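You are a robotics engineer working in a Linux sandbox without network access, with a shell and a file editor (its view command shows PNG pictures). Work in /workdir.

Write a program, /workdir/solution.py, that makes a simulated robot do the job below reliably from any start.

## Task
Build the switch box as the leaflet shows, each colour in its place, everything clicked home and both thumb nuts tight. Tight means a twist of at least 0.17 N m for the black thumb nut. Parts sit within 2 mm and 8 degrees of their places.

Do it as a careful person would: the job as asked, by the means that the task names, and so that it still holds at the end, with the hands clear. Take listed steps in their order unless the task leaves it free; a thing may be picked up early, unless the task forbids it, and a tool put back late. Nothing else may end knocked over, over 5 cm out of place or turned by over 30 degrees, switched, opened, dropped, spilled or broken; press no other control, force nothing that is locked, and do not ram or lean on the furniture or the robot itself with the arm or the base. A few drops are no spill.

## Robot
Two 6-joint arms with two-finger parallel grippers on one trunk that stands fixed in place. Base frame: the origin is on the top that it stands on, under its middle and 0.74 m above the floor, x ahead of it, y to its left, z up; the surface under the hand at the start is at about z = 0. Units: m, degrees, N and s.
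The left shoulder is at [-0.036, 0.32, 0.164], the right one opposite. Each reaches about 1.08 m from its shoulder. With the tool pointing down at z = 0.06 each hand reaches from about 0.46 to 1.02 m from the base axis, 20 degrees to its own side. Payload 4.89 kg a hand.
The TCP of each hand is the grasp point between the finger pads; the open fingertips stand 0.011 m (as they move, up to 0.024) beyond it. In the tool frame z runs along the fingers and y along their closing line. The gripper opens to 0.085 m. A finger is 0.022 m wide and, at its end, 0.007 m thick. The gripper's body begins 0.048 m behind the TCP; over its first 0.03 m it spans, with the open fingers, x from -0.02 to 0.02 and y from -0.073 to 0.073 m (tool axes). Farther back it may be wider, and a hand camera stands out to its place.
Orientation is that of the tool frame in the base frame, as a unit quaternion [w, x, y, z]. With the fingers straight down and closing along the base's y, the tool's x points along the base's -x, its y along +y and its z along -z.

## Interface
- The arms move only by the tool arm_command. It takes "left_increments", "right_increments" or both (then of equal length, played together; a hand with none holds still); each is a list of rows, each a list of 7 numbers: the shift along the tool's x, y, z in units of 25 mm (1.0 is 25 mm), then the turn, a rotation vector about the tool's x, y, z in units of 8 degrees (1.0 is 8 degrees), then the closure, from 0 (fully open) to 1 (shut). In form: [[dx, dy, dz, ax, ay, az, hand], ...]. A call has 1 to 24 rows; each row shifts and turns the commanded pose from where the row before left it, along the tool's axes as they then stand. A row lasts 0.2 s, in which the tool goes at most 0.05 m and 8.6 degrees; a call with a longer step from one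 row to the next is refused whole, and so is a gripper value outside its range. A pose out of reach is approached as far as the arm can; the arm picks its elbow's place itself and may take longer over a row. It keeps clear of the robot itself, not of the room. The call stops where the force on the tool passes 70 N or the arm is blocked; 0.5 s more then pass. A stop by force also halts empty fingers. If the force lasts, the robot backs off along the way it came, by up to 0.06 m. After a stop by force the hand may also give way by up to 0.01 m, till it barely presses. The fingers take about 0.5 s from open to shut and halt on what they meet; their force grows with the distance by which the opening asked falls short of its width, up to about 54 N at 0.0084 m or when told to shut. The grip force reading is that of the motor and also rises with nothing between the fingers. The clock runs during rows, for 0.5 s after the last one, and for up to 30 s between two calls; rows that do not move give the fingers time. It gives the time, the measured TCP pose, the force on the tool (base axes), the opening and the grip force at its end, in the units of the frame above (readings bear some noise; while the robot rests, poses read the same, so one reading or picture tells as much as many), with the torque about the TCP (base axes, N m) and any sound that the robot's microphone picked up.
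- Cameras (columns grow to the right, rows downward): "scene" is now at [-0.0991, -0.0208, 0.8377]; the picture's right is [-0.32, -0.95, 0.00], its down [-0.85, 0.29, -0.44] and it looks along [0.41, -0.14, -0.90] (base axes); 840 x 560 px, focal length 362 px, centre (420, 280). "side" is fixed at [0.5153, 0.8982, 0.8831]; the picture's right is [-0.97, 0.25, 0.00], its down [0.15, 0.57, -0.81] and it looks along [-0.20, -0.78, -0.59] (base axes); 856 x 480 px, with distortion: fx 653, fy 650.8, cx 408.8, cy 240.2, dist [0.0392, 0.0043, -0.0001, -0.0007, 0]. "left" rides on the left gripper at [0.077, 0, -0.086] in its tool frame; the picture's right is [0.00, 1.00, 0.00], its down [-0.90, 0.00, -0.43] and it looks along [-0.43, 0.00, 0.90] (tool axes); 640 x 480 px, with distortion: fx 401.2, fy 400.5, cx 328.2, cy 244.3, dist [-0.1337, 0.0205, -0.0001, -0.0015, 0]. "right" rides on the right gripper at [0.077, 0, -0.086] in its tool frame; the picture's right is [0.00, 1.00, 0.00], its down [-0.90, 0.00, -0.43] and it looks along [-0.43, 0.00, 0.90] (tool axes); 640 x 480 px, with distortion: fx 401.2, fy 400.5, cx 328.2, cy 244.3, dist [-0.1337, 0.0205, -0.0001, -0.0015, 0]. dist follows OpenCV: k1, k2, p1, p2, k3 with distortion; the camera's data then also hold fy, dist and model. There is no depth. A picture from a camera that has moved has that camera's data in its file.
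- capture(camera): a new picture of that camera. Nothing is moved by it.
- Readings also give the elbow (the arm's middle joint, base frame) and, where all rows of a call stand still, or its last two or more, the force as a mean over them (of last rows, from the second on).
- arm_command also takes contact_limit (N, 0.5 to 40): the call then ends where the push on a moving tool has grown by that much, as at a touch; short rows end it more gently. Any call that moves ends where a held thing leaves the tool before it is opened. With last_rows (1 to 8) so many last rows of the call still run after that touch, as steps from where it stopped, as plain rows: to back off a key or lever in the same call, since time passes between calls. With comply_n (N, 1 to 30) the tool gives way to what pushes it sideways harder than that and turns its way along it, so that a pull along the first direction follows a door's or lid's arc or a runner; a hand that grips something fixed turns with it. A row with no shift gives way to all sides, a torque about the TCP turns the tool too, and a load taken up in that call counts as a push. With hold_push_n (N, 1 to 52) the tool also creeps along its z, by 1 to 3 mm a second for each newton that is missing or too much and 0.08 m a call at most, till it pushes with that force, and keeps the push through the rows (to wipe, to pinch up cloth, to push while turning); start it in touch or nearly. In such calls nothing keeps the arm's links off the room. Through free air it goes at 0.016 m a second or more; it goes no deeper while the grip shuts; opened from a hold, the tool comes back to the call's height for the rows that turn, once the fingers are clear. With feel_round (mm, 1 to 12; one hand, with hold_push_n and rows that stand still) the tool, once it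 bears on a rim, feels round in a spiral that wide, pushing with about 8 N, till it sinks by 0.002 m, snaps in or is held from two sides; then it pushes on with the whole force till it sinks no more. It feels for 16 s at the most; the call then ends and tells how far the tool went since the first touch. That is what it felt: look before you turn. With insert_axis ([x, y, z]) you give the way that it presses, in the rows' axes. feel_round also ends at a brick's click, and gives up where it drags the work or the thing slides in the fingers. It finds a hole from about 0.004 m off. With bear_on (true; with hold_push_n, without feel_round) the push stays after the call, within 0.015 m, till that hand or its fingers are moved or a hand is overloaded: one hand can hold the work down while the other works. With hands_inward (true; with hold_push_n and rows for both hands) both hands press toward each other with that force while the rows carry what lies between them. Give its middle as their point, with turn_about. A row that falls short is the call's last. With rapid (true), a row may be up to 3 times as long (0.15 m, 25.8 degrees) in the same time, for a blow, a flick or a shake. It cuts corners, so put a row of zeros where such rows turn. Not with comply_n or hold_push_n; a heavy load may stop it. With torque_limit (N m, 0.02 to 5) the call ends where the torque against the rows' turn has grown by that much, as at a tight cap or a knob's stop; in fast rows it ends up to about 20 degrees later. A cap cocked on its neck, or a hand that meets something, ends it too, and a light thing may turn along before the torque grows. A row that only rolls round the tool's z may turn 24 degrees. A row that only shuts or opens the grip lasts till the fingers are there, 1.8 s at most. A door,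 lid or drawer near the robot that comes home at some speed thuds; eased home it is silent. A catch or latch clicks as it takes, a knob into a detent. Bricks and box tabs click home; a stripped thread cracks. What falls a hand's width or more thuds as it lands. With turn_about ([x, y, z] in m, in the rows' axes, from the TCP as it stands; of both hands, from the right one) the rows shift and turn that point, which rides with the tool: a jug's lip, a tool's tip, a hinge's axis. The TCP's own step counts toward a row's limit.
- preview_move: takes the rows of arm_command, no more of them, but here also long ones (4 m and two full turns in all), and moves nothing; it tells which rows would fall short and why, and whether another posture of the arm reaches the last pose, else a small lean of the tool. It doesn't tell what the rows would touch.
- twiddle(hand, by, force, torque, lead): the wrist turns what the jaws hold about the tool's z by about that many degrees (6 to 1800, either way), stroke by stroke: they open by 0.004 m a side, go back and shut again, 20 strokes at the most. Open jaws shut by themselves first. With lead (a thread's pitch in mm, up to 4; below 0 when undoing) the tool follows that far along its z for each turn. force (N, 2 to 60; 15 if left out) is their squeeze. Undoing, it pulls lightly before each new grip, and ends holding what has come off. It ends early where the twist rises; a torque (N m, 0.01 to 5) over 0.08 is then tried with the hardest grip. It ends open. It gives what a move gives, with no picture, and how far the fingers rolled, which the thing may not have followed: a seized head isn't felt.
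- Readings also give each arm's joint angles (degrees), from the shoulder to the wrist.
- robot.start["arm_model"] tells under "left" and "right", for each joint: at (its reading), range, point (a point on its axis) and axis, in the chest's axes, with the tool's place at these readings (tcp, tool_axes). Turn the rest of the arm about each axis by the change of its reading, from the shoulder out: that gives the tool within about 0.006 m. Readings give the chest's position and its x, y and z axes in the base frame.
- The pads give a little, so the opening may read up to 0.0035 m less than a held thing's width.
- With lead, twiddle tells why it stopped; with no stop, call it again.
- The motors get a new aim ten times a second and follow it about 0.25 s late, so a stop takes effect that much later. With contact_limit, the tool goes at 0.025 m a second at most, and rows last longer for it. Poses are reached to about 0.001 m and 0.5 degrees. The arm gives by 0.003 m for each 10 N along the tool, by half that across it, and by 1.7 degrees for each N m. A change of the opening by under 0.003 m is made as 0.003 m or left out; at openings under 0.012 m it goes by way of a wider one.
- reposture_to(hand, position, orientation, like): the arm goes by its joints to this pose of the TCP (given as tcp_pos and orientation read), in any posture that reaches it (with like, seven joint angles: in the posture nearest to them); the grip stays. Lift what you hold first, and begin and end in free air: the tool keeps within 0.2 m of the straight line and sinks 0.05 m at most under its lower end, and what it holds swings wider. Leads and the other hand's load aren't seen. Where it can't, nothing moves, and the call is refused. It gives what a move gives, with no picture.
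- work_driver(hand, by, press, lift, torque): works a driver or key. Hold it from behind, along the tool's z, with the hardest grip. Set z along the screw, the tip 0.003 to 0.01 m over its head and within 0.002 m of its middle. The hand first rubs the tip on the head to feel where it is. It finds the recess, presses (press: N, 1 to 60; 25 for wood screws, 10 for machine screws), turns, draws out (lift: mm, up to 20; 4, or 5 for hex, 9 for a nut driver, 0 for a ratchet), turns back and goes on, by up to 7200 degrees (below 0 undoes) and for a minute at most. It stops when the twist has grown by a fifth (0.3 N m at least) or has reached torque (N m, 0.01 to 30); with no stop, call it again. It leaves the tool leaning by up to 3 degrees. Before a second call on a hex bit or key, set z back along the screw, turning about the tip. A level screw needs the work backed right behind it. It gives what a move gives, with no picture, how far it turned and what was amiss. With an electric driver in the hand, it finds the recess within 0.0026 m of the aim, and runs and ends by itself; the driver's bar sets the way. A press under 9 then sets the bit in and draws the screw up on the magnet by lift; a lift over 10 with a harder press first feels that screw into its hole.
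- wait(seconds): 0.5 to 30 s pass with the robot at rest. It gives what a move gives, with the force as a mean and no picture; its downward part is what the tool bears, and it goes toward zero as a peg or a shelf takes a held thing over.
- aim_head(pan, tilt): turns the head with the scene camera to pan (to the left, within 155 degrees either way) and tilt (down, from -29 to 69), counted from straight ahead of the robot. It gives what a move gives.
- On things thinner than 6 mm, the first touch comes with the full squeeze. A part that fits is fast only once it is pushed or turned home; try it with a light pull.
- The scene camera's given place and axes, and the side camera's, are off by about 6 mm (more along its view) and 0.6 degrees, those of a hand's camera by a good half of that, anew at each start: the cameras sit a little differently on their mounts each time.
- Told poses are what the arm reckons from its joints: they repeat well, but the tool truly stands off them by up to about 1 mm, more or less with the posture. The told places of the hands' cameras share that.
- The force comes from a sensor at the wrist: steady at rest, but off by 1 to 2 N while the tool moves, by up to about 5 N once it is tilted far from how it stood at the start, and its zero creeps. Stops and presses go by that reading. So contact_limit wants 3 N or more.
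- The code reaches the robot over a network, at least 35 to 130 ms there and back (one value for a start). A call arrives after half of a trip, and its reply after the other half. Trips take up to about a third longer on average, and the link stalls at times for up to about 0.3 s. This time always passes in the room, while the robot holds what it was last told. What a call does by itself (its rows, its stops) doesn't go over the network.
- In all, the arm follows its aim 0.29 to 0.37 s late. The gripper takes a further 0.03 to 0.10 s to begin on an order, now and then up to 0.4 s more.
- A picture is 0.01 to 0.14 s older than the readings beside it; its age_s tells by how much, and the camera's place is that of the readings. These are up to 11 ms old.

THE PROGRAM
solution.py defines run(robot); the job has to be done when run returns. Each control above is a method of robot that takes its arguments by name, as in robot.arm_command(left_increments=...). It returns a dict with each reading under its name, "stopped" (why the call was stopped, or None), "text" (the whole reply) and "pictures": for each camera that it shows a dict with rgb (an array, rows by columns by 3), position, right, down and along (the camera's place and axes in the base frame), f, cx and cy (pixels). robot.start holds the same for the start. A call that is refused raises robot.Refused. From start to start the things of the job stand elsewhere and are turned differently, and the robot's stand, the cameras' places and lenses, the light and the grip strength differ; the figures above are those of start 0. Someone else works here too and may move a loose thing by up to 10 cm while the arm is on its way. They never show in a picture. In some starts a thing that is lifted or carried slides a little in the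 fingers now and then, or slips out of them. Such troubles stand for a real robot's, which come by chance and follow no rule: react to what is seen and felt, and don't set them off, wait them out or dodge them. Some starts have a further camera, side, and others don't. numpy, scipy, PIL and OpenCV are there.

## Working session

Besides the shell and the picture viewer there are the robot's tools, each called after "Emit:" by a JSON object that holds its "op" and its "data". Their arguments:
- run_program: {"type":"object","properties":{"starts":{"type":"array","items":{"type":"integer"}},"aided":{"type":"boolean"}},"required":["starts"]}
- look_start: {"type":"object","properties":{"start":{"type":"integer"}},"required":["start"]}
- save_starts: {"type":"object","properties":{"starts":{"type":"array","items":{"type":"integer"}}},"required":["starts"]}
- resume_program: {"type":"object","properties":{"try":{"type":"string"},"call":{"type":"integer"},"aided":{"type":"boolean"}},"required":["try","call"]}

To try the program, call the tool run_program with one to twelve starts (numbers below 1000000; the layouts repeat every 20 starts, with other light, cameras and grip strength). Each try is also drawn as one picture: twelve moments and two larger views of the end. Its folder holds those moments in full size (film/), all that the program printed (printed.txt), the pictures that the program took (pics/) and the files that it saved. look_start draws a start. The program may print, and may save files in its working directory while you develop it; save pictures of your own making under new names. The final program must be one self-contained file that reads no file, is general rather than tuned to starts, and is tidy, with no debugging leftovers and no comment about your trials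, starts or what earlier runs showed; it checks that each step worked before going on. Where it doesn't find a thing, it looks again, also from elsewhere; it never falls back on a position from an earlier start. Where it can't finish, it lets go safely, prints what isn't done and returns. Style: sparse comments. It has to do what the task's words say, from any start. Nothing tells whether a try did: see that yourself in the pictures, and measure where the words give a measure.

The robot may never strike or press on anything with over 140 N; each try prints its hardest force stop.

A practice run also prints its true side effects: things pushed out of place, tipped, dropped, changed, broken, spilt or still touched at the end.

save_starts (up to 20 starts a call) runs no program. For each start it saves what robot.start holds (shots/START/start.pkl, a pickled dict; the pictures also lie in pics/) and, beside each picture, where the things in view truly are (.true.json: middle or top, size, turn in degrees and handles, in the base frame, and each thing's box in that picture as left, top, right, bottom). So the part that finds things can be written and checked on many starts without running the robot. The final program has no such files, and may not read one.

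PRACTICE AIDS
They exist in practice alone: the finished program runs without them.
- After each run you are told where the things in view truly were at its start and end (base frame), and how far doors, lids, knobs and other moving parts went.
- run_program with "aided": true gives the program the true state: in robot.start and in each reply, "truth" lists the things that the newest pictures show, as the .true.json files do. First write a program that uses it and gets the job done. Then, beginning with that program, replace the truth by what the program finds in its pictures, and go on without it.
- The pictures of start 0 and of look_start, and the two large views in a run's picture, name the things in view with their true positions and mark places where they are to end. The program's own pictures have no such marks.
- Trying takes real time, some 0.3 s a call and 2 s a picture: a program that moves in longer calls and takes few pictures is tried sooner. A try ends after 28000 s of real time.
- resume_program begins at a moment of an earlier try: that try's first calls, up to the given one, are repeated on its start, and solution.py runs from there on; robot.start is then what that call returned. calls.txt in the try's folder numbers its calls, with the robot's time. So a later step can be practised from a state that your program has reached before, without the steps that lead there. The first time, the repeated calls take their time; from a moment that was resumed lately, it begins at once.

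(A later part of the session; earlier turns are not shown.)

```bash
cd /workdir; cat src/h_grasp.py; cat dev/trace.py
```

```text
# ---------------------------------------------------------------- choosing grips

# For setting each kind in: the closing line, the width there, the height of the fingertips on the thing, how far
# above its seat it meets the rim and how far above it the fingers have to let go (mm).
Fit = collections.namedtuple('Fit', 'across width tips entry stop')
FITS = {'fuse': Fit(X, 4.9, 6.8, 6.4, 0), 'relay': Fit(Y, 15, 12.5, 7.3, 0), 'cover': Fit(Y, 56, 36, 13.2, 0),
        'nut': Fit(Y, 24.7, 7, 10.8, 4), 'meter': Fit(Y, 28.9, -4, 19, 5), 'rocker': Fit(Y, 20.9, -4, 14, 5),
        'lamp': Fit(Y, 10.7, 3.2, 17.1, 0)}
Pick = collections.namedtuple('Pick', 'hand grip width opening')


def spins(thing, step=90):
    """The turns that leave a thing as it is."""
    return [frame(turn(Z, a)) for a in (range(0, 360, step) if thing.round else [0])]


def final_grips(thing, step=90):
    """Poses of a thing in the tool frame from which it can be set in."""
    way = FITS[thing.kind]
    tools = [frame(axes(k * way.across, -Z), (way.tips * MM + tip(way.width * MM)) * Z) for k in ((1,) if thing.round else (1, -1))]
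    return [inv(spin @ tool) for spin in spins(thing, step) for tool in tools]


def squared(thing, T, line):
    """The same pose of a round thing, with its y axis as near to the line as can be."""
    return frame(axes(line + 1e-6 * T[:3, 1], T[:3, 2]), T[:3, 3]) if thing.round else T


def pinch(thing, R, tips):
    """Width and bearing area for pads with axes R whose ends lie at tips, all in the thing's frame."""
    k = int(abs(R[1, 1]) > abs(R[0, 1]))
    boxes = thing.shape.boxes
    boxes = boxes[boxes.h.min(1) > 0.0006]
    pitch, low, high = thing.shape.radius / 40, thing.shape.points.min(0), thing.shape.points.max(0)
    u, z = np.meshgrid(np.arange(low[1 - k], high[1 - k], pitch), np.arange(low[2], high[2], pitch))
    u, z = u.reshape(-1, 1), z.reshape(-1, 1)
    half = np.sqrt(np.maximum(boxes.h[:, k] ** 2 - thing.round * u ** 2, 0))
    thick = 2 * (half * (abs(u - boxes.c[:, 1 - k]) < boxes.h[:, 1 - k]) * (abs(z - boxes.c[:, 2]) < boxes.h[:, 2])).max(1)
    points = (u * np.eye(3)[1 - k] + z * Z)[thick > 0] @ R
    thick, tips = thick[thick > 0], tips @ R
    inside = np.minimum(0.011 - abs(points[:, 0] - tips[:, :1]), tips[:, 2:] - points[:, 2])
    width = (thick * (inside > -0.001)).max(1)
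    return width.round(4), ((inside > 0.0003) & (thick > width[:, None] - 0.0003)).sum(1) * pitch ** 2


def room_between(thing, grips, width, final):
    """Room between the hands while one takes the thing from the other, for each grip of the giver."""
    span = FITS[thing.kind].width * MM
    taker = (gripper(span) + gripper(span + 0.01)).at([backed(inv(final), by) for by in (0, 0.03, 0.06)])
    return (gripper(width) + gripper(width + 0.01)).room(inv(grips), taker, 0.003)


class Planner(Bench):
    """Which hand takes a thing, how, and where the hands meet."""

    def reachable(self, hand, T, body, room):
        """Whether the arm can come to T along the tool's axis, whatever the other arm has to do for it."""
        q = hand.linkage.inverse(np.array([T, backed(T, 0.05)]))
        return bool(np.isfinite(q).all() and self.arm_gap(hand, q, body, room).min() > -0.004
                    and any(self.mutual_gap(hand, q, body, still, gripper(0.05)).min() > -0.005 for still in PARKED[::3]))

    def seat_pose(self, hand, thing, grip):
        """The tool pose that brings a thing in this grip home, or None."""
        way, room = FITS[thing.kind], self.obstacles(thing)
        body = gripper(way.width * MM) + gripper(way.width * MM + 0.004)
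        T = self.home(thing) @ np.array(spins(thing, 30 if thing.kind == 'nut' else 90)) @ inv(grip)
        gaps = (gripper(way.width * MM + 0.004)[:6] + body.grown(-0.003)).room(moved(T, (way.stop + 1) * MM * Z), room, 0.003)
        q = hand.linkage.inverse(T)
        costs = effort(q, hand.joints) + (thing.kind == 'nut') * 2 * abs(q[:, 5]) - 1e5 * gaps
        for k in np.argsort(costs)[:np.isfinite(costs).sum()]:
            if gaps[k] > -0.001 and all(self.reachable(hand, moved(T[k], up * Z), body, room) for up in (0, 0.04)):
                return T[k]
        return None

    def suits(self, hand, thing):
        """Whether the thing can be set in as this hand holds it."""
        way, tool = FITS[thing.kind], inv(thing.grip)
        ends = apply(tool, [(k * 0.011, 0, tip(way.width * MM)) for k in (-1, 1)]) / MM
        return (slant(tool[:3, 2], -Z) < 15 and abs(hand.width / MM - way.width) < 3.6 and abs(tool[:3, 1] @ way.across) > 0.98
                and -5 < ends[:, 2].min() - way.tips < 3.5 and self.seat_pose(hand, thing, thing.grip) is not None)

    def choose(self, thing, grips, widths, scores):
        """Of these grips those that a hand can take where the thing lies, the best first."""
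        room = self.obstacles(thing)
        solid, T = room.widened(0.001) + TABLE, thing.T @ inv(grips)
        options = []
        for width in set(widths):
            which = np.flatnonzero(widths == width)
            for spare, bonus in ((0.025 if width > 0.05 else 0.011, 0), (0.005, -0.5)):
                body = gripper(width) + gripper(min(width + spare, 0.085))
                gaps = np.minimum(body.room(T[which], solid, 0.001), body.room(backed(T[which], 0.02), solid, 0.001))
                near = body.room(T[which], room, 0.006)
                for hand in self.hands:
                    q = hand.linkage.inverse(T[which])
                    costs = effort(q, hand.joints) / 400 + 3 * np.maximum(0.35 - norm(T[which, :2, 3] - hand.linkage.base[:2]), 0)
                    options += [(scores[k] + bonus + 30 * n - cost, Pick(hand, grips[k], width, min(width + spare, 0.085)))
                                for k, gap, n, cost in zip(which, gaps, near, costs) if gap > 0.0002 and np.isfinite(cost)]
                which = which[gaps <= 0.0002]
                if not len(which):
                    break
        failed = collections.Counter()
        for _, pick in sorted(options, key=lambda option: -option[0]):
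            key = pick.hand, pick.grip[:3, :3].round(2).tobytes()
            if failed[key] < 3 and self.reachable(pick.hand, thing.T @ inv(pick.grip), gripper(pick.opening), room):
                yield pick
            failed[key] += 1

    def side_grips(self, thing, tilt):
        """Grips from above for a thing as it lies, tilted so far about the closing line; with their widths and areas."""
        T = thing.T
        up, lowest = T[2, :3], apply(T, thing.shape.points)[:, 2].min()
        out = []
        for line, lean in itertools.product((X, Y), {tilt, -tilt}):
            if abs(line @ up) < 0.6:
                R = turn(line, lean) @ axes(cross(up, line), line)[:, [1, 2, 0]]
                R = R if R[:, 2] @ up < 0 else R * [-1, 1, -1]
                offsets = np.arange(-1, 1, 0.04) * (thing.shape.radius + 0.006)
                tips = thing.shape.middle + offsets[:, None] * R[:, 0]
                spare = apply(T, tips)[:, 2] - lowest - 0.0004 - abs(up @ R) @ (0.011, 0.0075 + thing.shape.size @ line / 2, 0)
                backs = np.array([0, 1, 2.5, 5, 8, 12, 16]) * MM * max(1, thing.shape.radius / 0.04)
                tips = (tips + (spare / -(up @ R[:, 2]) - backs[:, None])[..., None] * R[:, 2]).reshape(-1, 3)
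                width, area = pinch(thing, R, tips)
                good = (area > 7e-6) & (width < 0.07)
                tools = frame(R, tips[good] - tip(width[good])[:, None] * R[:, 2])
                out += [(inv(tools @ frame(turn(Z, roll))), width[good], area[good]) for roll in (0, 180)]
        return [np.concatenate(column) for column in zip(*out)] if out else (np.zeros((0, 4, 4)), np.zeros(0), np.zeros(0))

    def plan(self, thing, steepest=30):
        """A pick that leads to the seat at once or by way of the other hand."""
        if thing.round:
            thing.T = squared(thing, thing.T, cross(Z, thing.T[:3, 2]))
        if thing.T[2, 2] > 0.75:
            finals = np.array(final_grips(thing, 15))
            level = -abs((thing.T @ inv(finals))[:, 2, 1])
            for pick in self.choose(thing, finals, np.full(len(finals), FITS[thing.kind].width * MM), level):
                if self.seat_pose(pick.hand, thing, pick.grip) is not None:
                    return pick
        for tilt in range(0, steepest + 1, 15) if thing is not self.cover else ():
            grips, widths, areas = self.side_grips(thing, tilt)
            gaps = np.full(len(grips), -1.0)
            for width, final in itertools.product(set(widths), final_grips(thing)):
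                gaps[widths == width] = np.maximum(gaps[widths == width], room_between(thing, grips[widths == width], width, final))
            good = gaps > 0.0012
            for pick in itertools.islice(self.choose(thing, grips[good], widths[good], (np.log(areas) + 150 * gaps)[good]), 9):
                if self.meeting(pick.hand, thing, pick.grip, pick.width):
                    return pick
        return None

    def any_pick(self, thing):
        """The best pick there is: failing a planned one, a firm one for moving the thing elsewhere."""
        if pick := self.plan(thing):
            return pick
        for tilt in (0, 15, 30, 45):
            grips, widths, areas = self.side_grips(thing, tilt)
            for pick in self.choose(thing, grips, widths, np.log(areas) - 30 * abs(grips[:, 0] @ [*thing.shape.middle, 1])):
                return pick
        return None

    def meeting(self, giver, thing, grip, width, least=0.0011):
        """Where the other hand can take over: the giver's pose and the taker's grip, or None."""
        taker, room = giver.other, self.obstacles(thing)
        held, empty = gripper(width + 0.01), gripper(FITS[thing.kind].width * MM + 0.012)
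        options = []
        for final in final_grips(thing):
            gap = room_between(thing, grip[None], width, final)[0]
            if gap > least and self.seat_pose(taker, thing, final) is not None:
                relative = grip @ inv(final)
                toward = -giver.linkage.side * Y + self.random.normal(size=(1500, 3)) * [0.5, 0, 0.2]
                R = axes(self.random.normal(size=toward.shape), toward) @ axes(X + 0.37 * Y, Z - relative[:3, 2] + 1e-3 * Y).T
                places = self.random.uniform((0.18, -0.25, 0.09), (0.42, 0.25, 0.24), toward.shape)
                T = frame(R, places - R @ grip[:3, 3])
                mine, theirs, back = giver.linkage.inverse(T), taker.linkage.inverse(T @ relative), taker.linkage.inverse(backed(T @ relative, 0.06))
                costs = (effort(mine, giver.joints) + effort(back, taker.joints) + 0 * theirs[:, 0] + 1000 * places[:, 2] - 3e4 * gap
                         + 200 * np.maximum(T[:, 2, 2], (T @ relative)[:, 2, 2]) + 150 * over(self.chassis, places, 0.04))
                options += [(costs[k], T[k], final, mine[k], np.array([theirs[k], back[k]])) for k in np.flatnonzero(np.isfinite(costs))]
        for _, T, final, mine, theirs in sorted(options, key=lambda option: option[0])[:60]:
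            if (self.mutual_gap(taker, theirs, empty, mine, held, False).min() > 0 and self.free(giver, mine[None], held, room)[0] > 0
                    and self.free(taker, theirs, empty, room).min() > 0):
                return T, final
        return None

    def handy_at(self, thing, T):
        """Whether a thing could be picked straight from above if it lay at T."""
        before, thing.T = thing.T, T
        pick, thing.T = self.plan(thing, 0), before
        return pick is not None

    def resting_places(self, hand, thing):
        """Tool poses that stand the held thing on a clear spot of the mat, in one of its steady stances if that can be."""
        room, body = self.obstacles(), gripper(min(hand.width + 0.012, 0.085))
        spots = self.mat.points[ndimage.binary_erosion(self.mat.clear > 0.4, np.ones((9, 9)))]
        spots = spots[self.random.integers(len(spots), size=500)]
        spots = spots[np.argsort(norm(spots - (0.32, 0, 0)) - 4 * np.minimum(room.distance(spots) - thing.shape.radius, 0.05))[:20]]
        ups = [stance[2] for stance, _, _ in thing.stances] or [Z]
        ups += [turn(Z, a) @ up for up in ups * thing.round for a in (90, 180, 270)]
        for up in [up for up in ups if slant(up, -thing.grip[2, :3]) < 55] + [thing.T[2, :3]]:
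            for x, y, _ in spots:
                stance = axes(X + 0.37 * Y + 0.2 * Z, up).T
                T = np.array([thing.resting(turn(Z, yaw) @ stance, x, y, 0) for yaw in range(0, 360, 30)]) @ inv(thing.grip)
                sunk = max(-body.room(T[0], TABLE)[0], 0)
                T = moved(T, sunk * Z)
                costs = effort(hand.linkage.inverse(T), hand.joints) + np.where(hand.body().room(T, room) > 0.008, 0, np.nan)
                if sunk < 0.004:
                    yield from itertools.islice((T[k] for k in np.argsort(costs)[:np.isfinite(costs).sum()] if self.reachable(hand, T[k], body, room)), 1)

    def drags(self, thing):
        """Ways to draw a thing into the open under a shut fingertip: the hand, its pose on the thing and the shift."""
        room, boxes = self.obstacles(thing), thing.shape.boxes
        shifts = (RING[:-1] * np.array([0.025, 0.05, 0.075])[:, None, None]).reshape(-1, 3)
        level = boxes.grown(-0.0015).room(moved(thing.T, shifts * np.linspace(0.15, 1, 8)[:, None, None]), room + MAST).reshape(8, -1).min(0)
        ends = thing.centre + shifts
        space = np.minimum((room[room.c[:, 2] + room.reach()[:, 2] > thing.centre[2]] + MAST).distance(ends), 0.06)
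        costs = 0.3 * norm(shifts) - space + np.maximum(0.16 - norm(ends[:, :2]), 0)
        shifts = [shifts[k] for k in np.argsort(costs) if level[k] > 0]
        shifts = sorted(shifts[:6], key=lambda shift: not self.handy_at(thing, moved(thing.T, shift))) + shifts[6:]
        spot = np.r_[thing.centre[:2], apply(thing.T, thing.shape.points)[:, 2].max()]
        for shift, tilt in itertools.product(shifts, (0, 20, -20, 40, -40)):
            R = np.array([turn(Z, yaw) @ DOWN @ turn(Y, tilt) for yaw in range(0, 360, 20)])
            T = frame(R, spot - R @ (-0.01 * np.sign(tilt), 0, tip(0)))
            gaps = gripper(0).room(moved(T[:, None], np.linspace(0, 1, 5)[:, None] * shift - 0.001 * Z), room, 0.01).reshape(len(T), -1).min(1)
            for k, hand in itertools.product(np.argsort(-gaps)[:(gaps > 0.002).sum()], self.hands):
                if all(self.reachable(hand, pose, gripper(0), room) for pose in (T[k], moved(T[k], shift))):
                    yield hand, T[k], shift


import pickle,time,copy,os,traceback
np.set_printoptions(suppress=True,precision=2,linewidth=200)
S=dict(calls=0,depth=0,truth={},n=0,bench=None)
def say(*a): print('%6.1f #%d '%(S['bench'].last['clock'],S['calls'])+' '*S['depth']+' '.join(str(x) for x in a),flush=True)
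def six(T): return np.r_[T[:3,3]*1000,np.degrees(logm(T[:3,:3]))].round(2)
def short(v):
    if isinstance(v,(Hand,Thing)): return v.name
    if isinstance(v,Pick): return 'pick %s w%.1f o%.1f tilt%.0f p%s'%(v.hand.name,v.width*1e3,v.opening*1e3,slant((S['thing'].T@inv(v.grip))[:3,2],-Z),(v.grip[:3,3]*1e3).round(1))
    if isinstance(v,(bool,np.bool_,type(None))): return str(v)
    if isinstance(v,(float,np.floating)): return '%.3f'%v
    if isinstance(v,tuple): return '('+','.join(short(x) for x in v)+')'
    if isinstance(v,np.ndarray) and v.shape==(4,4): return str((v[:3,3]*1e3).round(1))
    return type(v).__name__
def wrap(cls,name,quiet=False):
    f=getattr(cls,name)
    def g(self,*a,**k):
        t=time.process_time(); S['depth']+=1
        try: r=f(self,*a,**k)
        except Trouble as e:
            S['depth']-=1; say(name,*[x.name for x in a if isinstance(x,(Hand,Thing))],'TROUBLE',e); raise
        S['depth']-=1
        if not quiet or not r: say(name,*[x.name for x in a if isinstance(x,(Hand,Thing))],'->',short(r),'cpu %.1f'%(time.process_time()-t))
        return r
    setattr(cls,name,g)
def overlay(items,tag,scale=3,box=55):
    ims=[]
    for view,pairs in items:
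        c=view.project(apply(pairs[0][1],pairs[0][0].middle)); r=max(box,int(pairs[0][0].radius*420/norm(view.eye-pairs[0][1][:3,3]))); sc=scale*box/r
        M=np.array([[sc,0,-(c[0]-r)*sc],[0,sc,-(c[1]-r)*sc]]); im=cv2.warpAffine(view.rgb,M,(2*box*scale,2*box*scale),flags=cv2.INTER_CUBIC)
        im=np.clip(im*(120/view.mat[1]),0,255).astype(np.uint8)
        for (shape,T,screens),col in zip(pairs,((255,0,255),(255,255,0))):
            p,_,w=outline(view,shape,T,screens)
            for q in (view.project(apply(T,p))-(c-r))*sc*16: cv2.circle(im,(int(q[0]),int(q[1])),11,col,-1,cv2.LINE_AA,4)
        ims.append(im)
    im=np.hstack(ims); cv2.putText(im,'%d %s'%(S['calls'],tag),(2,13),0,.5,(255,255,255),1); os.makedirs('ov',exist_ok=True)
    cv2.imwrite('ov/%04d_%s.jpg'%(S['calls'],tag.replace(' ','_')),im[...,::-1],[1,92])
_call=Cell.call
def call(self,name,**k):
    S['calls']+=1; r=_call(self,name,**k)
    for t in self.last.get('truth') or []: S['truth'][t['name']+(str(np.round(t['centre'][:2],1)) if 'nut' in t['name'] else '')]=t
    extra=[l[:110] for l in self.last['text'].split('\n') if l.startswith(('heard','fingers rolled')) or 'fell short' in l or 'fall short' in l]
    if r and 'changed by as much' not in r or extra: say('  !',(r or '')[:130],*extra)
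    return r
Cell.call=call
_gauge=Assembler.gauge
def gauge(self,hand,views,parents=None,*a,**k):
    th=hand.load; before=th.grip.copy(); m=_gauge(self,hand,views,parents,*a,**k); P=parents or [hand.pose]*len(views)
    d=np.r_[(apply(th.grip,th.shape.middle)-apply(before,th.shape.middle))*1000,np.degrees(logm(th.grip[:3,:3]@before[:3,:3].T))].round(2)
    say('gauge',hand.name,len(views),'merit %.2f'%m,'change',d,'w %.1f'%(hand.width*1e3))
    overlay([(v,[(th.shape,p@th.grip,v.screens+self.clutter())]+([(self.base.shape,p@inv(hand.pose)@self.base.T,v.screens+hand.body().at(p))] if parents else [])) for v,p in zip(views,P)],'gauge '+th.name)
    return m
Assembler.gauge=gauge
_confirm=Assembler.confirm
def confirm(self,thing,first,last):
    before=thing.centre; r=_confirm(self,thing,first,last)
    say('confirm',r,'merit %.2f %.2f'%tuple(refine([v],thing.shape,thing.T,(1,1,1,1,1,1))[0] for v in(first,last)),'change',((thing.centre-before)*1e3).round(1),'at',(thing.centre*1e3).round(1),'low %.1f'%(apply(thing.T,thing.shape.points)[:,2].min()*1e3),'up',thing.T[2,:3].round(2))
    overlay([(v,[(thing.shape,thing.T,None)]) for v in(first,last)],'confirm '+thing.name); return r
Assembler.confirm=confirm
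_spot=Bench.spot_parts
def spot_parts(self,parts,*a,**k):
    r=_spot(self,parts,*a,**k); say('spot',*['%s %.2f'%(p.name[:1]+p.kind,r[p][0] if p in r else 0) for p in parts]); return r
Bench.spot_parts=spot_parts
_reg=Bench.register
def register(self,view,*a):
    T,s=_reg(self,view,*a); say('register %.2f'%s,six(inv(self.base.T)@T)); return T,s
Bench.register=register
_left=Assembler.left_to_go
def left_to_go(self,hand,T):
    r=_left(self,hand,T); say('left %.2f'%r,'side',((hand.pose-T)[:2,3]@self.chassis.T[:2,:2]*1e3).round(2),'F',hand.force); return r
Assembler.left_to_go=left_to_go
_bear=Assembler.bear_down
def bear_down(self,hand,most,lowest):
    log=[]; f=hand.follow
    def follow(*a,**k):
        n=self.snaps; r=f(*a,**k); log.append('%.1f:%.0f%s'%((hand.pose[2,3]-lowest)*1e3,hand.force[2],'*'*(self.snaps>n))); return r
    hand.follow=follow
    try: return _bear(self,hand,most,lowest)
    finally: del hand.follow; say('bear',*log)
Assembler.bear_down=bear_down
for n in 'any_pick drag pick_up hand_over put_down search take_stock enter press screw_down'.split(): wrap(Assembler,n)
for n in 'look meeting locate suits step_aside adjusted drive'.split(): wrap(Assembler,n,True)
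wrap(Hand,'calibrate')
_set_in=Assembler.set_in
def set_in(self,thing):
    S['thing']=thing
    mat=copy.copy(self.mat); mat.spectrum=mat.edges=mat.colour=None
    pickle.dump(dict(things=[{k:v for k,v in t.__dict__.items() if k not in('shape','stances','seen')} for t in self.things],furniture=self.furniture.__dict__,mat=mat.__dict__,
        hands=[dict(mount=h.mount,mat=h.mat,aim=h.aim,opening=h.opening,span=h.span,load=h.load and h.load.name) for h in self.hands]),open('state%d.pkl'%S['calls'],'wb'))
    say('=====',thing.name,None if thing.T is None else (thing.centre*1e3).round(0))
    if thing.name==globals().get('UNTIL'): raise SystemExit
    if thing.placed: return
    _set_in(self,thing)
    if S['truth']:
        self.call('capture',camera='scene'); ch=[t for t in S['truth'].values() if 'chassis' in t['name']][0]; C=flat(*ch['centre'][:2],ch['yaw'])
        for t in self.last['truth']:
            if all(w in t['name'] for w in thing.name.replace('first','').replace('second','').split()): say('TRUE',(apply(inv(C),t['centre'])-apply(thing.seat,thing.shape.middle)).round(4)*1e3,t['yaw']-ch['yaw'],t['tilt'])
Assembler.set_in=set_in
def run(robot):
    b=S['bench']=Assembler(robot)
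    try:
        if globals().get('RESUME'):
            st=pickle.load(open('/workdir/runs/%s/state%d.pkl'%RESUME,'rb')); S['calls']=RESUME[1]
            for t,d in zip(b.things,st['things']): t.__dict__.update(d)
            b.furniture=Boxes(**st['furniture']); b.mat=Chart.__new__(Chart); b.mat.__dict__.update(st['mat'])
            for h,d in zip(b.hands,st['hands']): h.__dict__.update(d); h.load=next((t for t in b.things if t.name==d['load']),None)
            b.assemble()
        else: b.build()
    except SystemExit: pass
    except Exception: print(traceback.format_exc())
    say('END cpu %.0f'%time.process_time())
```

```bash
cd /workdir; cat src/c_shapes.py src/d_view.py
```

```text
# ---------------------------------------------------------------- shapes of the things (millimetres)

def block(x0, x1, y0, y1, z0, z1):
    return np.array(list(itertools.product((x0, x1), (y0, y1), (z0, z1))), float)


def slab(long, wide, z0, z1, x=0.0, y=0.0):
    return block(x - long / 2, x + long / 2, y - wide / 2, y + wide / 2, z0, z1)


def lathe(profile, x=0.0, y=0.0, sides=16):
    """From pairs of diameter and height."""
    a = (np.arange(sides) + 0.5) * 2 * np.pi / sides
    r = (1 + 1 / np.cos(np.pi / sides)) / 4
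    return np.array([(x + d * r * np.cos(t), y + d * r * np.sin(t), z) for d, z in profile for t in a])


class Shape:
    """Convex solids, each with its material. Marks take up no room; stains have no clear edge either."""

    def __init__(self, solids, marks=(), stains=()):
        planes, edges, sides, self.spans, self.materials = [], [], [], [], []
        for k, (material, points) in enumerate([*solids, *marks, *stains]):
            hull = ConvexHull(points * MM)
            _, pick, face = np.unique(hull.equations.round(6) + 0.0, axis=0, return_index=True, return_inverse=True)
            for i, j in itertools.product(range(len(face)), range(3)):
                if face[i] < face[hull.neighbors[i, j]] and k < len(solids) + len(marks):
                    edges.append(hull.points[np.delete(hull.simplices[i], j)])
                    sides.append(len(planes) + face[[i, hull.neighbors[i, j]]])
            self.spans.append(slice(len(planes), len(planes) + len(pick)))
            self.materials += [material] * len(pick)
            planes += list(hull.equations[pick])
        self.normals, self.offsets = np.array(planes)[:, :3], -np.array(planes)[:, 3]
        self.edges, self.sides, self.materials = np.array(edges), np.array(sides), np.array(self.materials + [''])
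        self.points = np.concatenate([points for _, points in solids]) * MM
        self.boxes = Boxes.spans([np.c_[points.min(0), points.max(0)] for _, points in solids])
        self.middle = (self.points.min(0) + self.points.max(0)) / 2
        self.size = np.ptp(self.points, axis=0)
        self.radius = norm(self.points - self.middle).max()

    def cast(self, eyes, rays):
        """The face that each ray meets first, or -1."""
        room = (self.offsets[:, None] - self.normals @ np.reshape(eyes, (-1, 3)).T).astype(np.float32)
        slope = self.normals.astype(np.float32) @ rays.T.astype(np.float32)
        slope[slope == 0] = 1e-9
        far = room / slope
        enter, leave = np.where(slope < 0, far, 0), np.where(slope > 0, far, 9)
        depth, face = np.full(len(rays), 9.0), np.full(len(rays), -1)
        for span in self.spans:
            first = enter[span].max(0)
            hit = np.flatnonzero((first < leave[span].min(0)) & (first < depth))
            depth[hit], face[hit] = first[hit], span.start + enter[span][:, hit].argmax(0)
        return face


PLATE, SOCKET, DECK, STUD, FOAM = 4.3, 14.0, 56.0, 71.5, 13.0
FUSE_X = {'blue': -10, 'red': 14, 'yellow': 38, 'brown': 62}
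PANEL_X = {'red': -4, 'green': 20, 'yellow': 44, 'blue': 68}

CHASSIS = Shape([('steel', slab(250.2, 59.4, 0, PLATE)), ('dark', slab(28, 22, PLATE, SOCKET, -52)),
                 ('brown', block(-38, 68.2, 14, 19, PLATE, PLATE + 1.5))]
                + [('dark', slab(12, 26, PLATE, SOCKET, x)) for x in FUSE_X.values()]
                + [('stud', lathe([(4.8, PLATE), (4.8, STUD)], x, sides=10)) for x in (-97, 97)])
COVER = Shape([('grey', slab(220, 56, 0, DECK))],
              [('hole', slab(45.5, 26.4, DECK, DECK + 0.02, -52))]
              + [('hole', slab(12.8, 18.8, DECK, DECK + 0.02, x, -9)) for x in PANEL_X.values()]
              + [('hole', lathe([(10, DECK), (10, DECK + 0.02)], x, 17)) for x in PANEL_X.values()]
              + [('hole', lathe([(6, DECK), (6, DECK + 0.02)], x, sides=10)) for x in (-97, 97)])
TRAY = Shape([('steel', slab(208.7, 137, 0, FOAM - 1)), ('dark', slab(203.3, 131.6, 1, FOAM))])
LEAFLET = Shape([('grey', np.r_[block(0, 2, -210, 210, 0, 0), block(148, 150, -210, 210, 257, 257)])])
RELAY = Shape([('dark', slab(22.4, 15, 0, 24.7)), ('brass', slab(6.1, 0.8, -7.3, 0, 6.05))]
              + [('brass', slab(0.8, 5, -7.3, 0, -7.05, y)) for y in (-4.2, 4.2)])
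NUT = Shape([('dark', lathe([(24.7, 5.8), (24.7, 14.9), (22.6, 16)], sides=24)), ('brass', lathe([(13, 0), (13, 5.8)]))],
            [('black', lathe([(5.6, -0.02), (5.6, 16.02)], sides=10))])
METER = Shape([('dark', slab(47.7, 28.9, 0, 2)), ('dark', slab(45, 26, -19, 0))], stains=[('wine', slab(40, 21, 2, 2.02))])


def fuse(colour):
    return Shape([(colour, slab(4, 18.2, 0, 10.2)), (colour, slab(4.9, 18.8, 10.2, 12.2))]
                 + [('steel', np.r_[slab(0.7, 5.1, -5.4, 0, 0, y), slab(0.3, 3.4, -6.4, 0, 0, y)]) for y in (-4.65, 4.65)])


def rocker(colour):
    key = np.array([(x, y, z) for x in (-4.9, 4.9) for y, z in ((-6.9, 2), (7.4, 2), (-7.3, 4.7), (6.6, 7.3))])
    return Shape([('dark', slab(12.3, 18.4, -14, 0)), ('dark', slab(15, 20.9, 0, 2)), (colour, key)]
                 + [('steel', slab(4.7, 0.8, -20, -14, 0, y)) for y in (-3.5, 3.5)])


def lamp(colour):
    return Shape([('dark', lathe([(8, -17.1), (9.6, -15.6), (9.6, 0)])), ('stud', lathe([(12.6, 0), (12.6, 2.1)])),
                  (colour, lathe([(10.7, 2.1), (10.7, 8.2), (8.9, 10.6), (4, 11.5)]))])


def pads(width):
    h, t = width / 2 / MM + 0.05, tip(width) / MM
    rim = [(k * (6 + 5.1 * np.cos(a)), t - 5.1 + 5.1 * np.sin(a)) for k in (-1, 1) for a in np.linspace(0, np.pi / 2, 6)]
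    return Shape([(material, np.array([(x, k * (h + y), z) for x, z in rim + [(-11.1, t - 37.6), (11.1, t - 37.6)] for y in depths]))
                  for k in (-1, 1) for material, depths in (('dark', (0, 1.55)), ('grey', (1.55, 6.5)))])


# ---------------------------------------------------------------- pictures

def camera_pose(picture):
    u, _, v = np.linalg.svd(np.array([picture['right'], picture['down'], picture['along']], float).T)
    return frame(u @ v, picture['position'])


class View:
    """A picture with its lens, its place and the boxes that block its sight."""

    def __init__(self, picture, T=None):
        self.rgb = np.ascontiguousarray(picture['rgb'][..., :3])
        self.T = camera_pose(picture) if T is None else T
        self.focal = np.array([picture['f'], picture.get('fy', picture['f'])], float)
        self.centre = np.array([picture['cx'], picture['cy']], float)
        self.dist = np.array(picture.get('dist', [0] * 5), float)
        self.size = np.array(self.rgb.shape[1::-1])
        self.screens = Boxes()
        self.mat = mat_colour([self])

    @property
    def eye(self):
        return self.T[:3, 3]

    def light(self):
        return cv2.GaussianBlur((self.rgb.astype(np.float32) / 255) ** 2.2, (0, 0), 0.6)

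    def colour(self):
        """Scaled so that the mat has its usual colour."""
        return cv2.GaussianBlur(self.rgb.astype(np.float32), (0, 0), 0.7) * (np.array([0.545, 1, 0.83]) / self.mat).astype(np.float32)

    def project(self, points):
        q = (np.asarray(points, float) - self.eye) @ self.T[:3, :3]
        depth = np.maximum(q[..., 2], 1e-3)
        x, y = q[..., 0] / depth, q[..., 1] / depth
        r = np.minimum(x * x + y * y, 2.0)
        k1, k2, p1, p2, k3 = self.dist
        gain = 1 + r * (k1 + r * (k2 + r * k3))
        bent = np.stack([x * gain + 2 * p1 * x * y + p2 * (r + 2 * x * x), y * gain + p1 * (r + 2 * y * y) + 2 * p2 * x * y], -1)
        return bent * self.focal + self.centre

    def shows(self, points, screens=None, border=3):
        pixels = self.project(points)
        inside = ((pixels > border) & (pixels < self.size - 1 - border)).all(-1)
        return inside & ~(self.screens if screens is None else screens).hide(self.eye, points)

    def sample(self, image, pixels, how=cv2.INTER_LINEAR):
        return cv2.remap(image, np.clip(pixels, -9, 9999).astype(np.float32), None, how, borderMode=cv2.BORDER_REPLICATE)


def mat_colour(views):
    rgb = np.concatenate([view.rgb[::8, ::8].reshape(-1, 3) for view in views]).astype(float)
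    green = (rgb[:, 1] > 1.25 * rgb[:, 0]) & (rgb[:, 1] > 1.03 * rgb[:, 2]) & (rgb[:, 1] > 40)
    return np.median(rgb[green], 0) if green.sum() > 100 else np.array([60.0, 112, 93])


def outline(view, shape, T, screens):
    """Points on the edges that the view shows, with their normals in the picture and their worth."""
    eye = apply(inv(T), view.eye)
    front = (shape.normals @ eye > shape.offsets)[shape.sides]
    sharp = dot(*shape.normals[shape.sides.T]) < 0.7
    keep = (front.sum(1) == 1) | (front.all(1) & sharp)
    ends, sides = shape.edges[keep], shape.sides[keep]
    pixels = view.project(apply(T, ends))
    length = np.minimum(norm(pixels[:, 1] - pixels[:, 0]), 900)
    counts = np.ceil(length / max(2.0, length.sum() / 900)).astype(int) * (length > 0.4)
    edge = np.repeat(np.arange(len(ends)), counts)
    share = (np.arange(len(edge)) - (np.cumsum(counts) - counts)[edge] + 0.5) / counts[edge]
    along = (ends[:, 1] - ends[:, 0])[edge]
    points = ends[edge, 0] + share[:, None] * along
    rays = points - eye
    across = unit(cross(along, rays)) * norm(rays)[:, None] / view.focal[0]
    faces = shape.cast(eye, np.concatenate([rays + k * across for k in (-0.03, 0.03, -2, 2)])).reshape(4, -1)
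    own = (faces[:2, :, None] == sides[edge]).any((0, 2))
    other = shape.materials[faces[0]] != shape.materials[faces[1]]
    crease = dot(*shape.normals[faces[:2]]) < 0.7
    roomy = (shape.materials[faces[:2]] == shape.materials[faces[2:]]).all(0)
    worth = own * np.where(other, np.where(roomy, 1, 0.4), 0.3 * crease * (faces[:2] == faces[2:]).all(0))
    worth *= np.minimum((length / np.maximum(counts, 1))[edge] / 2, 1)
    keep = (worth > 0) & view.shows(apply(T, points), screens, 6)
    points, across = points[keep], across[keep]
    normals = unit(view.project(apply(T, points + across)) - view.project(apply(T, points)))
    tangents = unit(view.project(apply(T, points + 0.01 * along[keep])) - view.project(apply(T, points)))
    return points, unit(normals - dot(normals, tangents)[:, None] * tangents), worth[keep]


def steps(view, pixels, normals, reach):
    """Steps in colour along each normal, in half pixels: how far off they lie and how clear they are."""
    offsets = np.arange(-2 * reach - 2, 2 * reach + 3) / 2
    lines = pixels[:, None] + offsets[:, None] * normals[:, None]
    colour = sum(view.sample(view.light, lines + k * normals[:, None, ::-1] * [1, -1], cv2.INTER_CUBIC) for k in (-0.8, 0.8)) / 2
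    rise = norm(colour[:, 2:] - colour[:, :-2])
    contrast = (rise / (norm(colour[:, 2:] + colour[:, :-2]) / 2 + 0.25 * view.light[::16, ::16].mean()))[:, 1:-1]
    a, b, c = rise[:, :-2], rise[:, 1:-1], rise[:, 2:]
    places = offsets[2:-2] + 0.25 * np.clip((a - c) / np.minimum(a - 2 * b + c, -1e-9), -1, 1)
    return places, contrast ** 2 / (contrast ** 2 + 0.08 ** 2) * ((b >= a) & (b > c))


def linearise(sights, T, shifts, reach):
    """For each edge point: its pixels per move of T and per shift of a picture, its worth and the steps near it."""
    parts = []
    for k, (view, shape, parent, screens) in enumerate(sights):
        points, normals, worth = outline(view, shape, parent @ T, screens)
        if len(points):
            pixels = view.project(apply(parent @ T, points))
            slope = np.stack([dot(view.project(apply(parent @ moved(T, 1e-5 * e), points)) - pixels, normals) for e in (X, Y, Z)], 1) / 1e-5
            arms = (points - sights[0][1].middle) @ T[:3, :3].T
            J = np.c_[slope, cross(arms, slope), np.kron(np.eye(len(sights))[k], normals)]
            parts.append((J, worth, *steps(view, pixels + shifts[2 * k:2 * k + 2], normals, reach)))
    return [np.concatenate(column) for column in zip(*parts)]


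def nudged(T, middle, step):
    R = expm(step[3:]) @ T[:3, :3]
    return frame(R, apply(T, middle) + step[:3] - R @ middle)


def best_jump(J, worth, clear, spread):
    """Try random moves for the one that meets the most steps."""
    random = np.random.default_rng(0)
    some = random.choice(len(J), 300, p=worth / worth.sum())
    J, clear, middle = J[some], clear[some], clear.shape[1] // 2
    moves = random.normal(size=(2500, 6)) * 1.3
    for blur, jitter in ((5, 0.25), (3.5, 0.12), (2.5, 0.06), (2, 0)):
        table = cv2.GaussianBlur(clear, (0, 1), blur) * blur * 2.5
        cells = np.clip(np.rint(2 * (moves * spread) @ J.T).astype(int) + middle, 0, 2 * middle)
        merit = np.minimum(table, 1)[np.arange(len(J)), cells].mean(1) - 0.004 * (moves ** 2).sum(1)
        best = moves[np.argsort(-merit)[:40]]
        moves = np.r_[best, np.repeat(best, 20, 0) + random.normal(size=(800, 6)) * jitter]
    return best[0] * spread


def fit(sights, T, spread, wide=0, slack=0.01, reaches=(2.5, 2, 1.5, 1, 1)):
    """Draw a pose onto the edges in pictures; returns it with the share of edges met.

    A sight is a view, a shape, the frame that T counts from and the boxes that hide the shape. Spread tells how
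    far T may be off along (mm) and about (degrees) that frame's axes. Wide is a first search and slack the error
    of each picture, both in pixels.
    """
    start, middle, share = T, sights[0][1].middle, 0.0
    shifts = np.zeros(2 * len(sights))
    spread = np.r_[np.array(spread, float) * np.repeat([MM, np.pi / 180], 3), np.repeat(shifts[::2] + slack, 2)]
    if wide and (found := linearise(sights, T, shifts, wide)):
        T = nudged(T, middle, best_jump(found[0][:, :6], found[1], found[3], spread[:6]))
    for reach in reaches:
        if not (found := linearise(sights, T, shifts, int(2 * reach) + 1)):
            return start, 0.0
        J, worth, places, clear = found
        off = np.r_[apply(T, middle) - apply(start, middle), logm(T[:3, :3] @ start[:3, :3].T), shifts]
        step = np.zeros(len(off))
        for _ in range(4):
            left = places - (J @ step)[:, None]
            pick = np.arange(len(J)), (clear * np.exp(-0.5 * (left / reach) ** 2)).argmax(1)
            weight = worth * clear[pick] / (1 + (left[pick] / (0.7 * reach)) ** 2) ** 2 / reach ** 2
            step = np.linalg.solve((J.T * weight) @ J + np.diag(spread ** -2), (J.T * weight) @ places[pick] - off / spread ** 2)
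        T, shifts = nudged(T, middle, step[:6]), shifts + step[6:]
        share = (worth * clear[pick] * np.exp(-0.5 * (left[pick] / 0.7) ** 2)).sum() / worth.sum()
    return T, share
```

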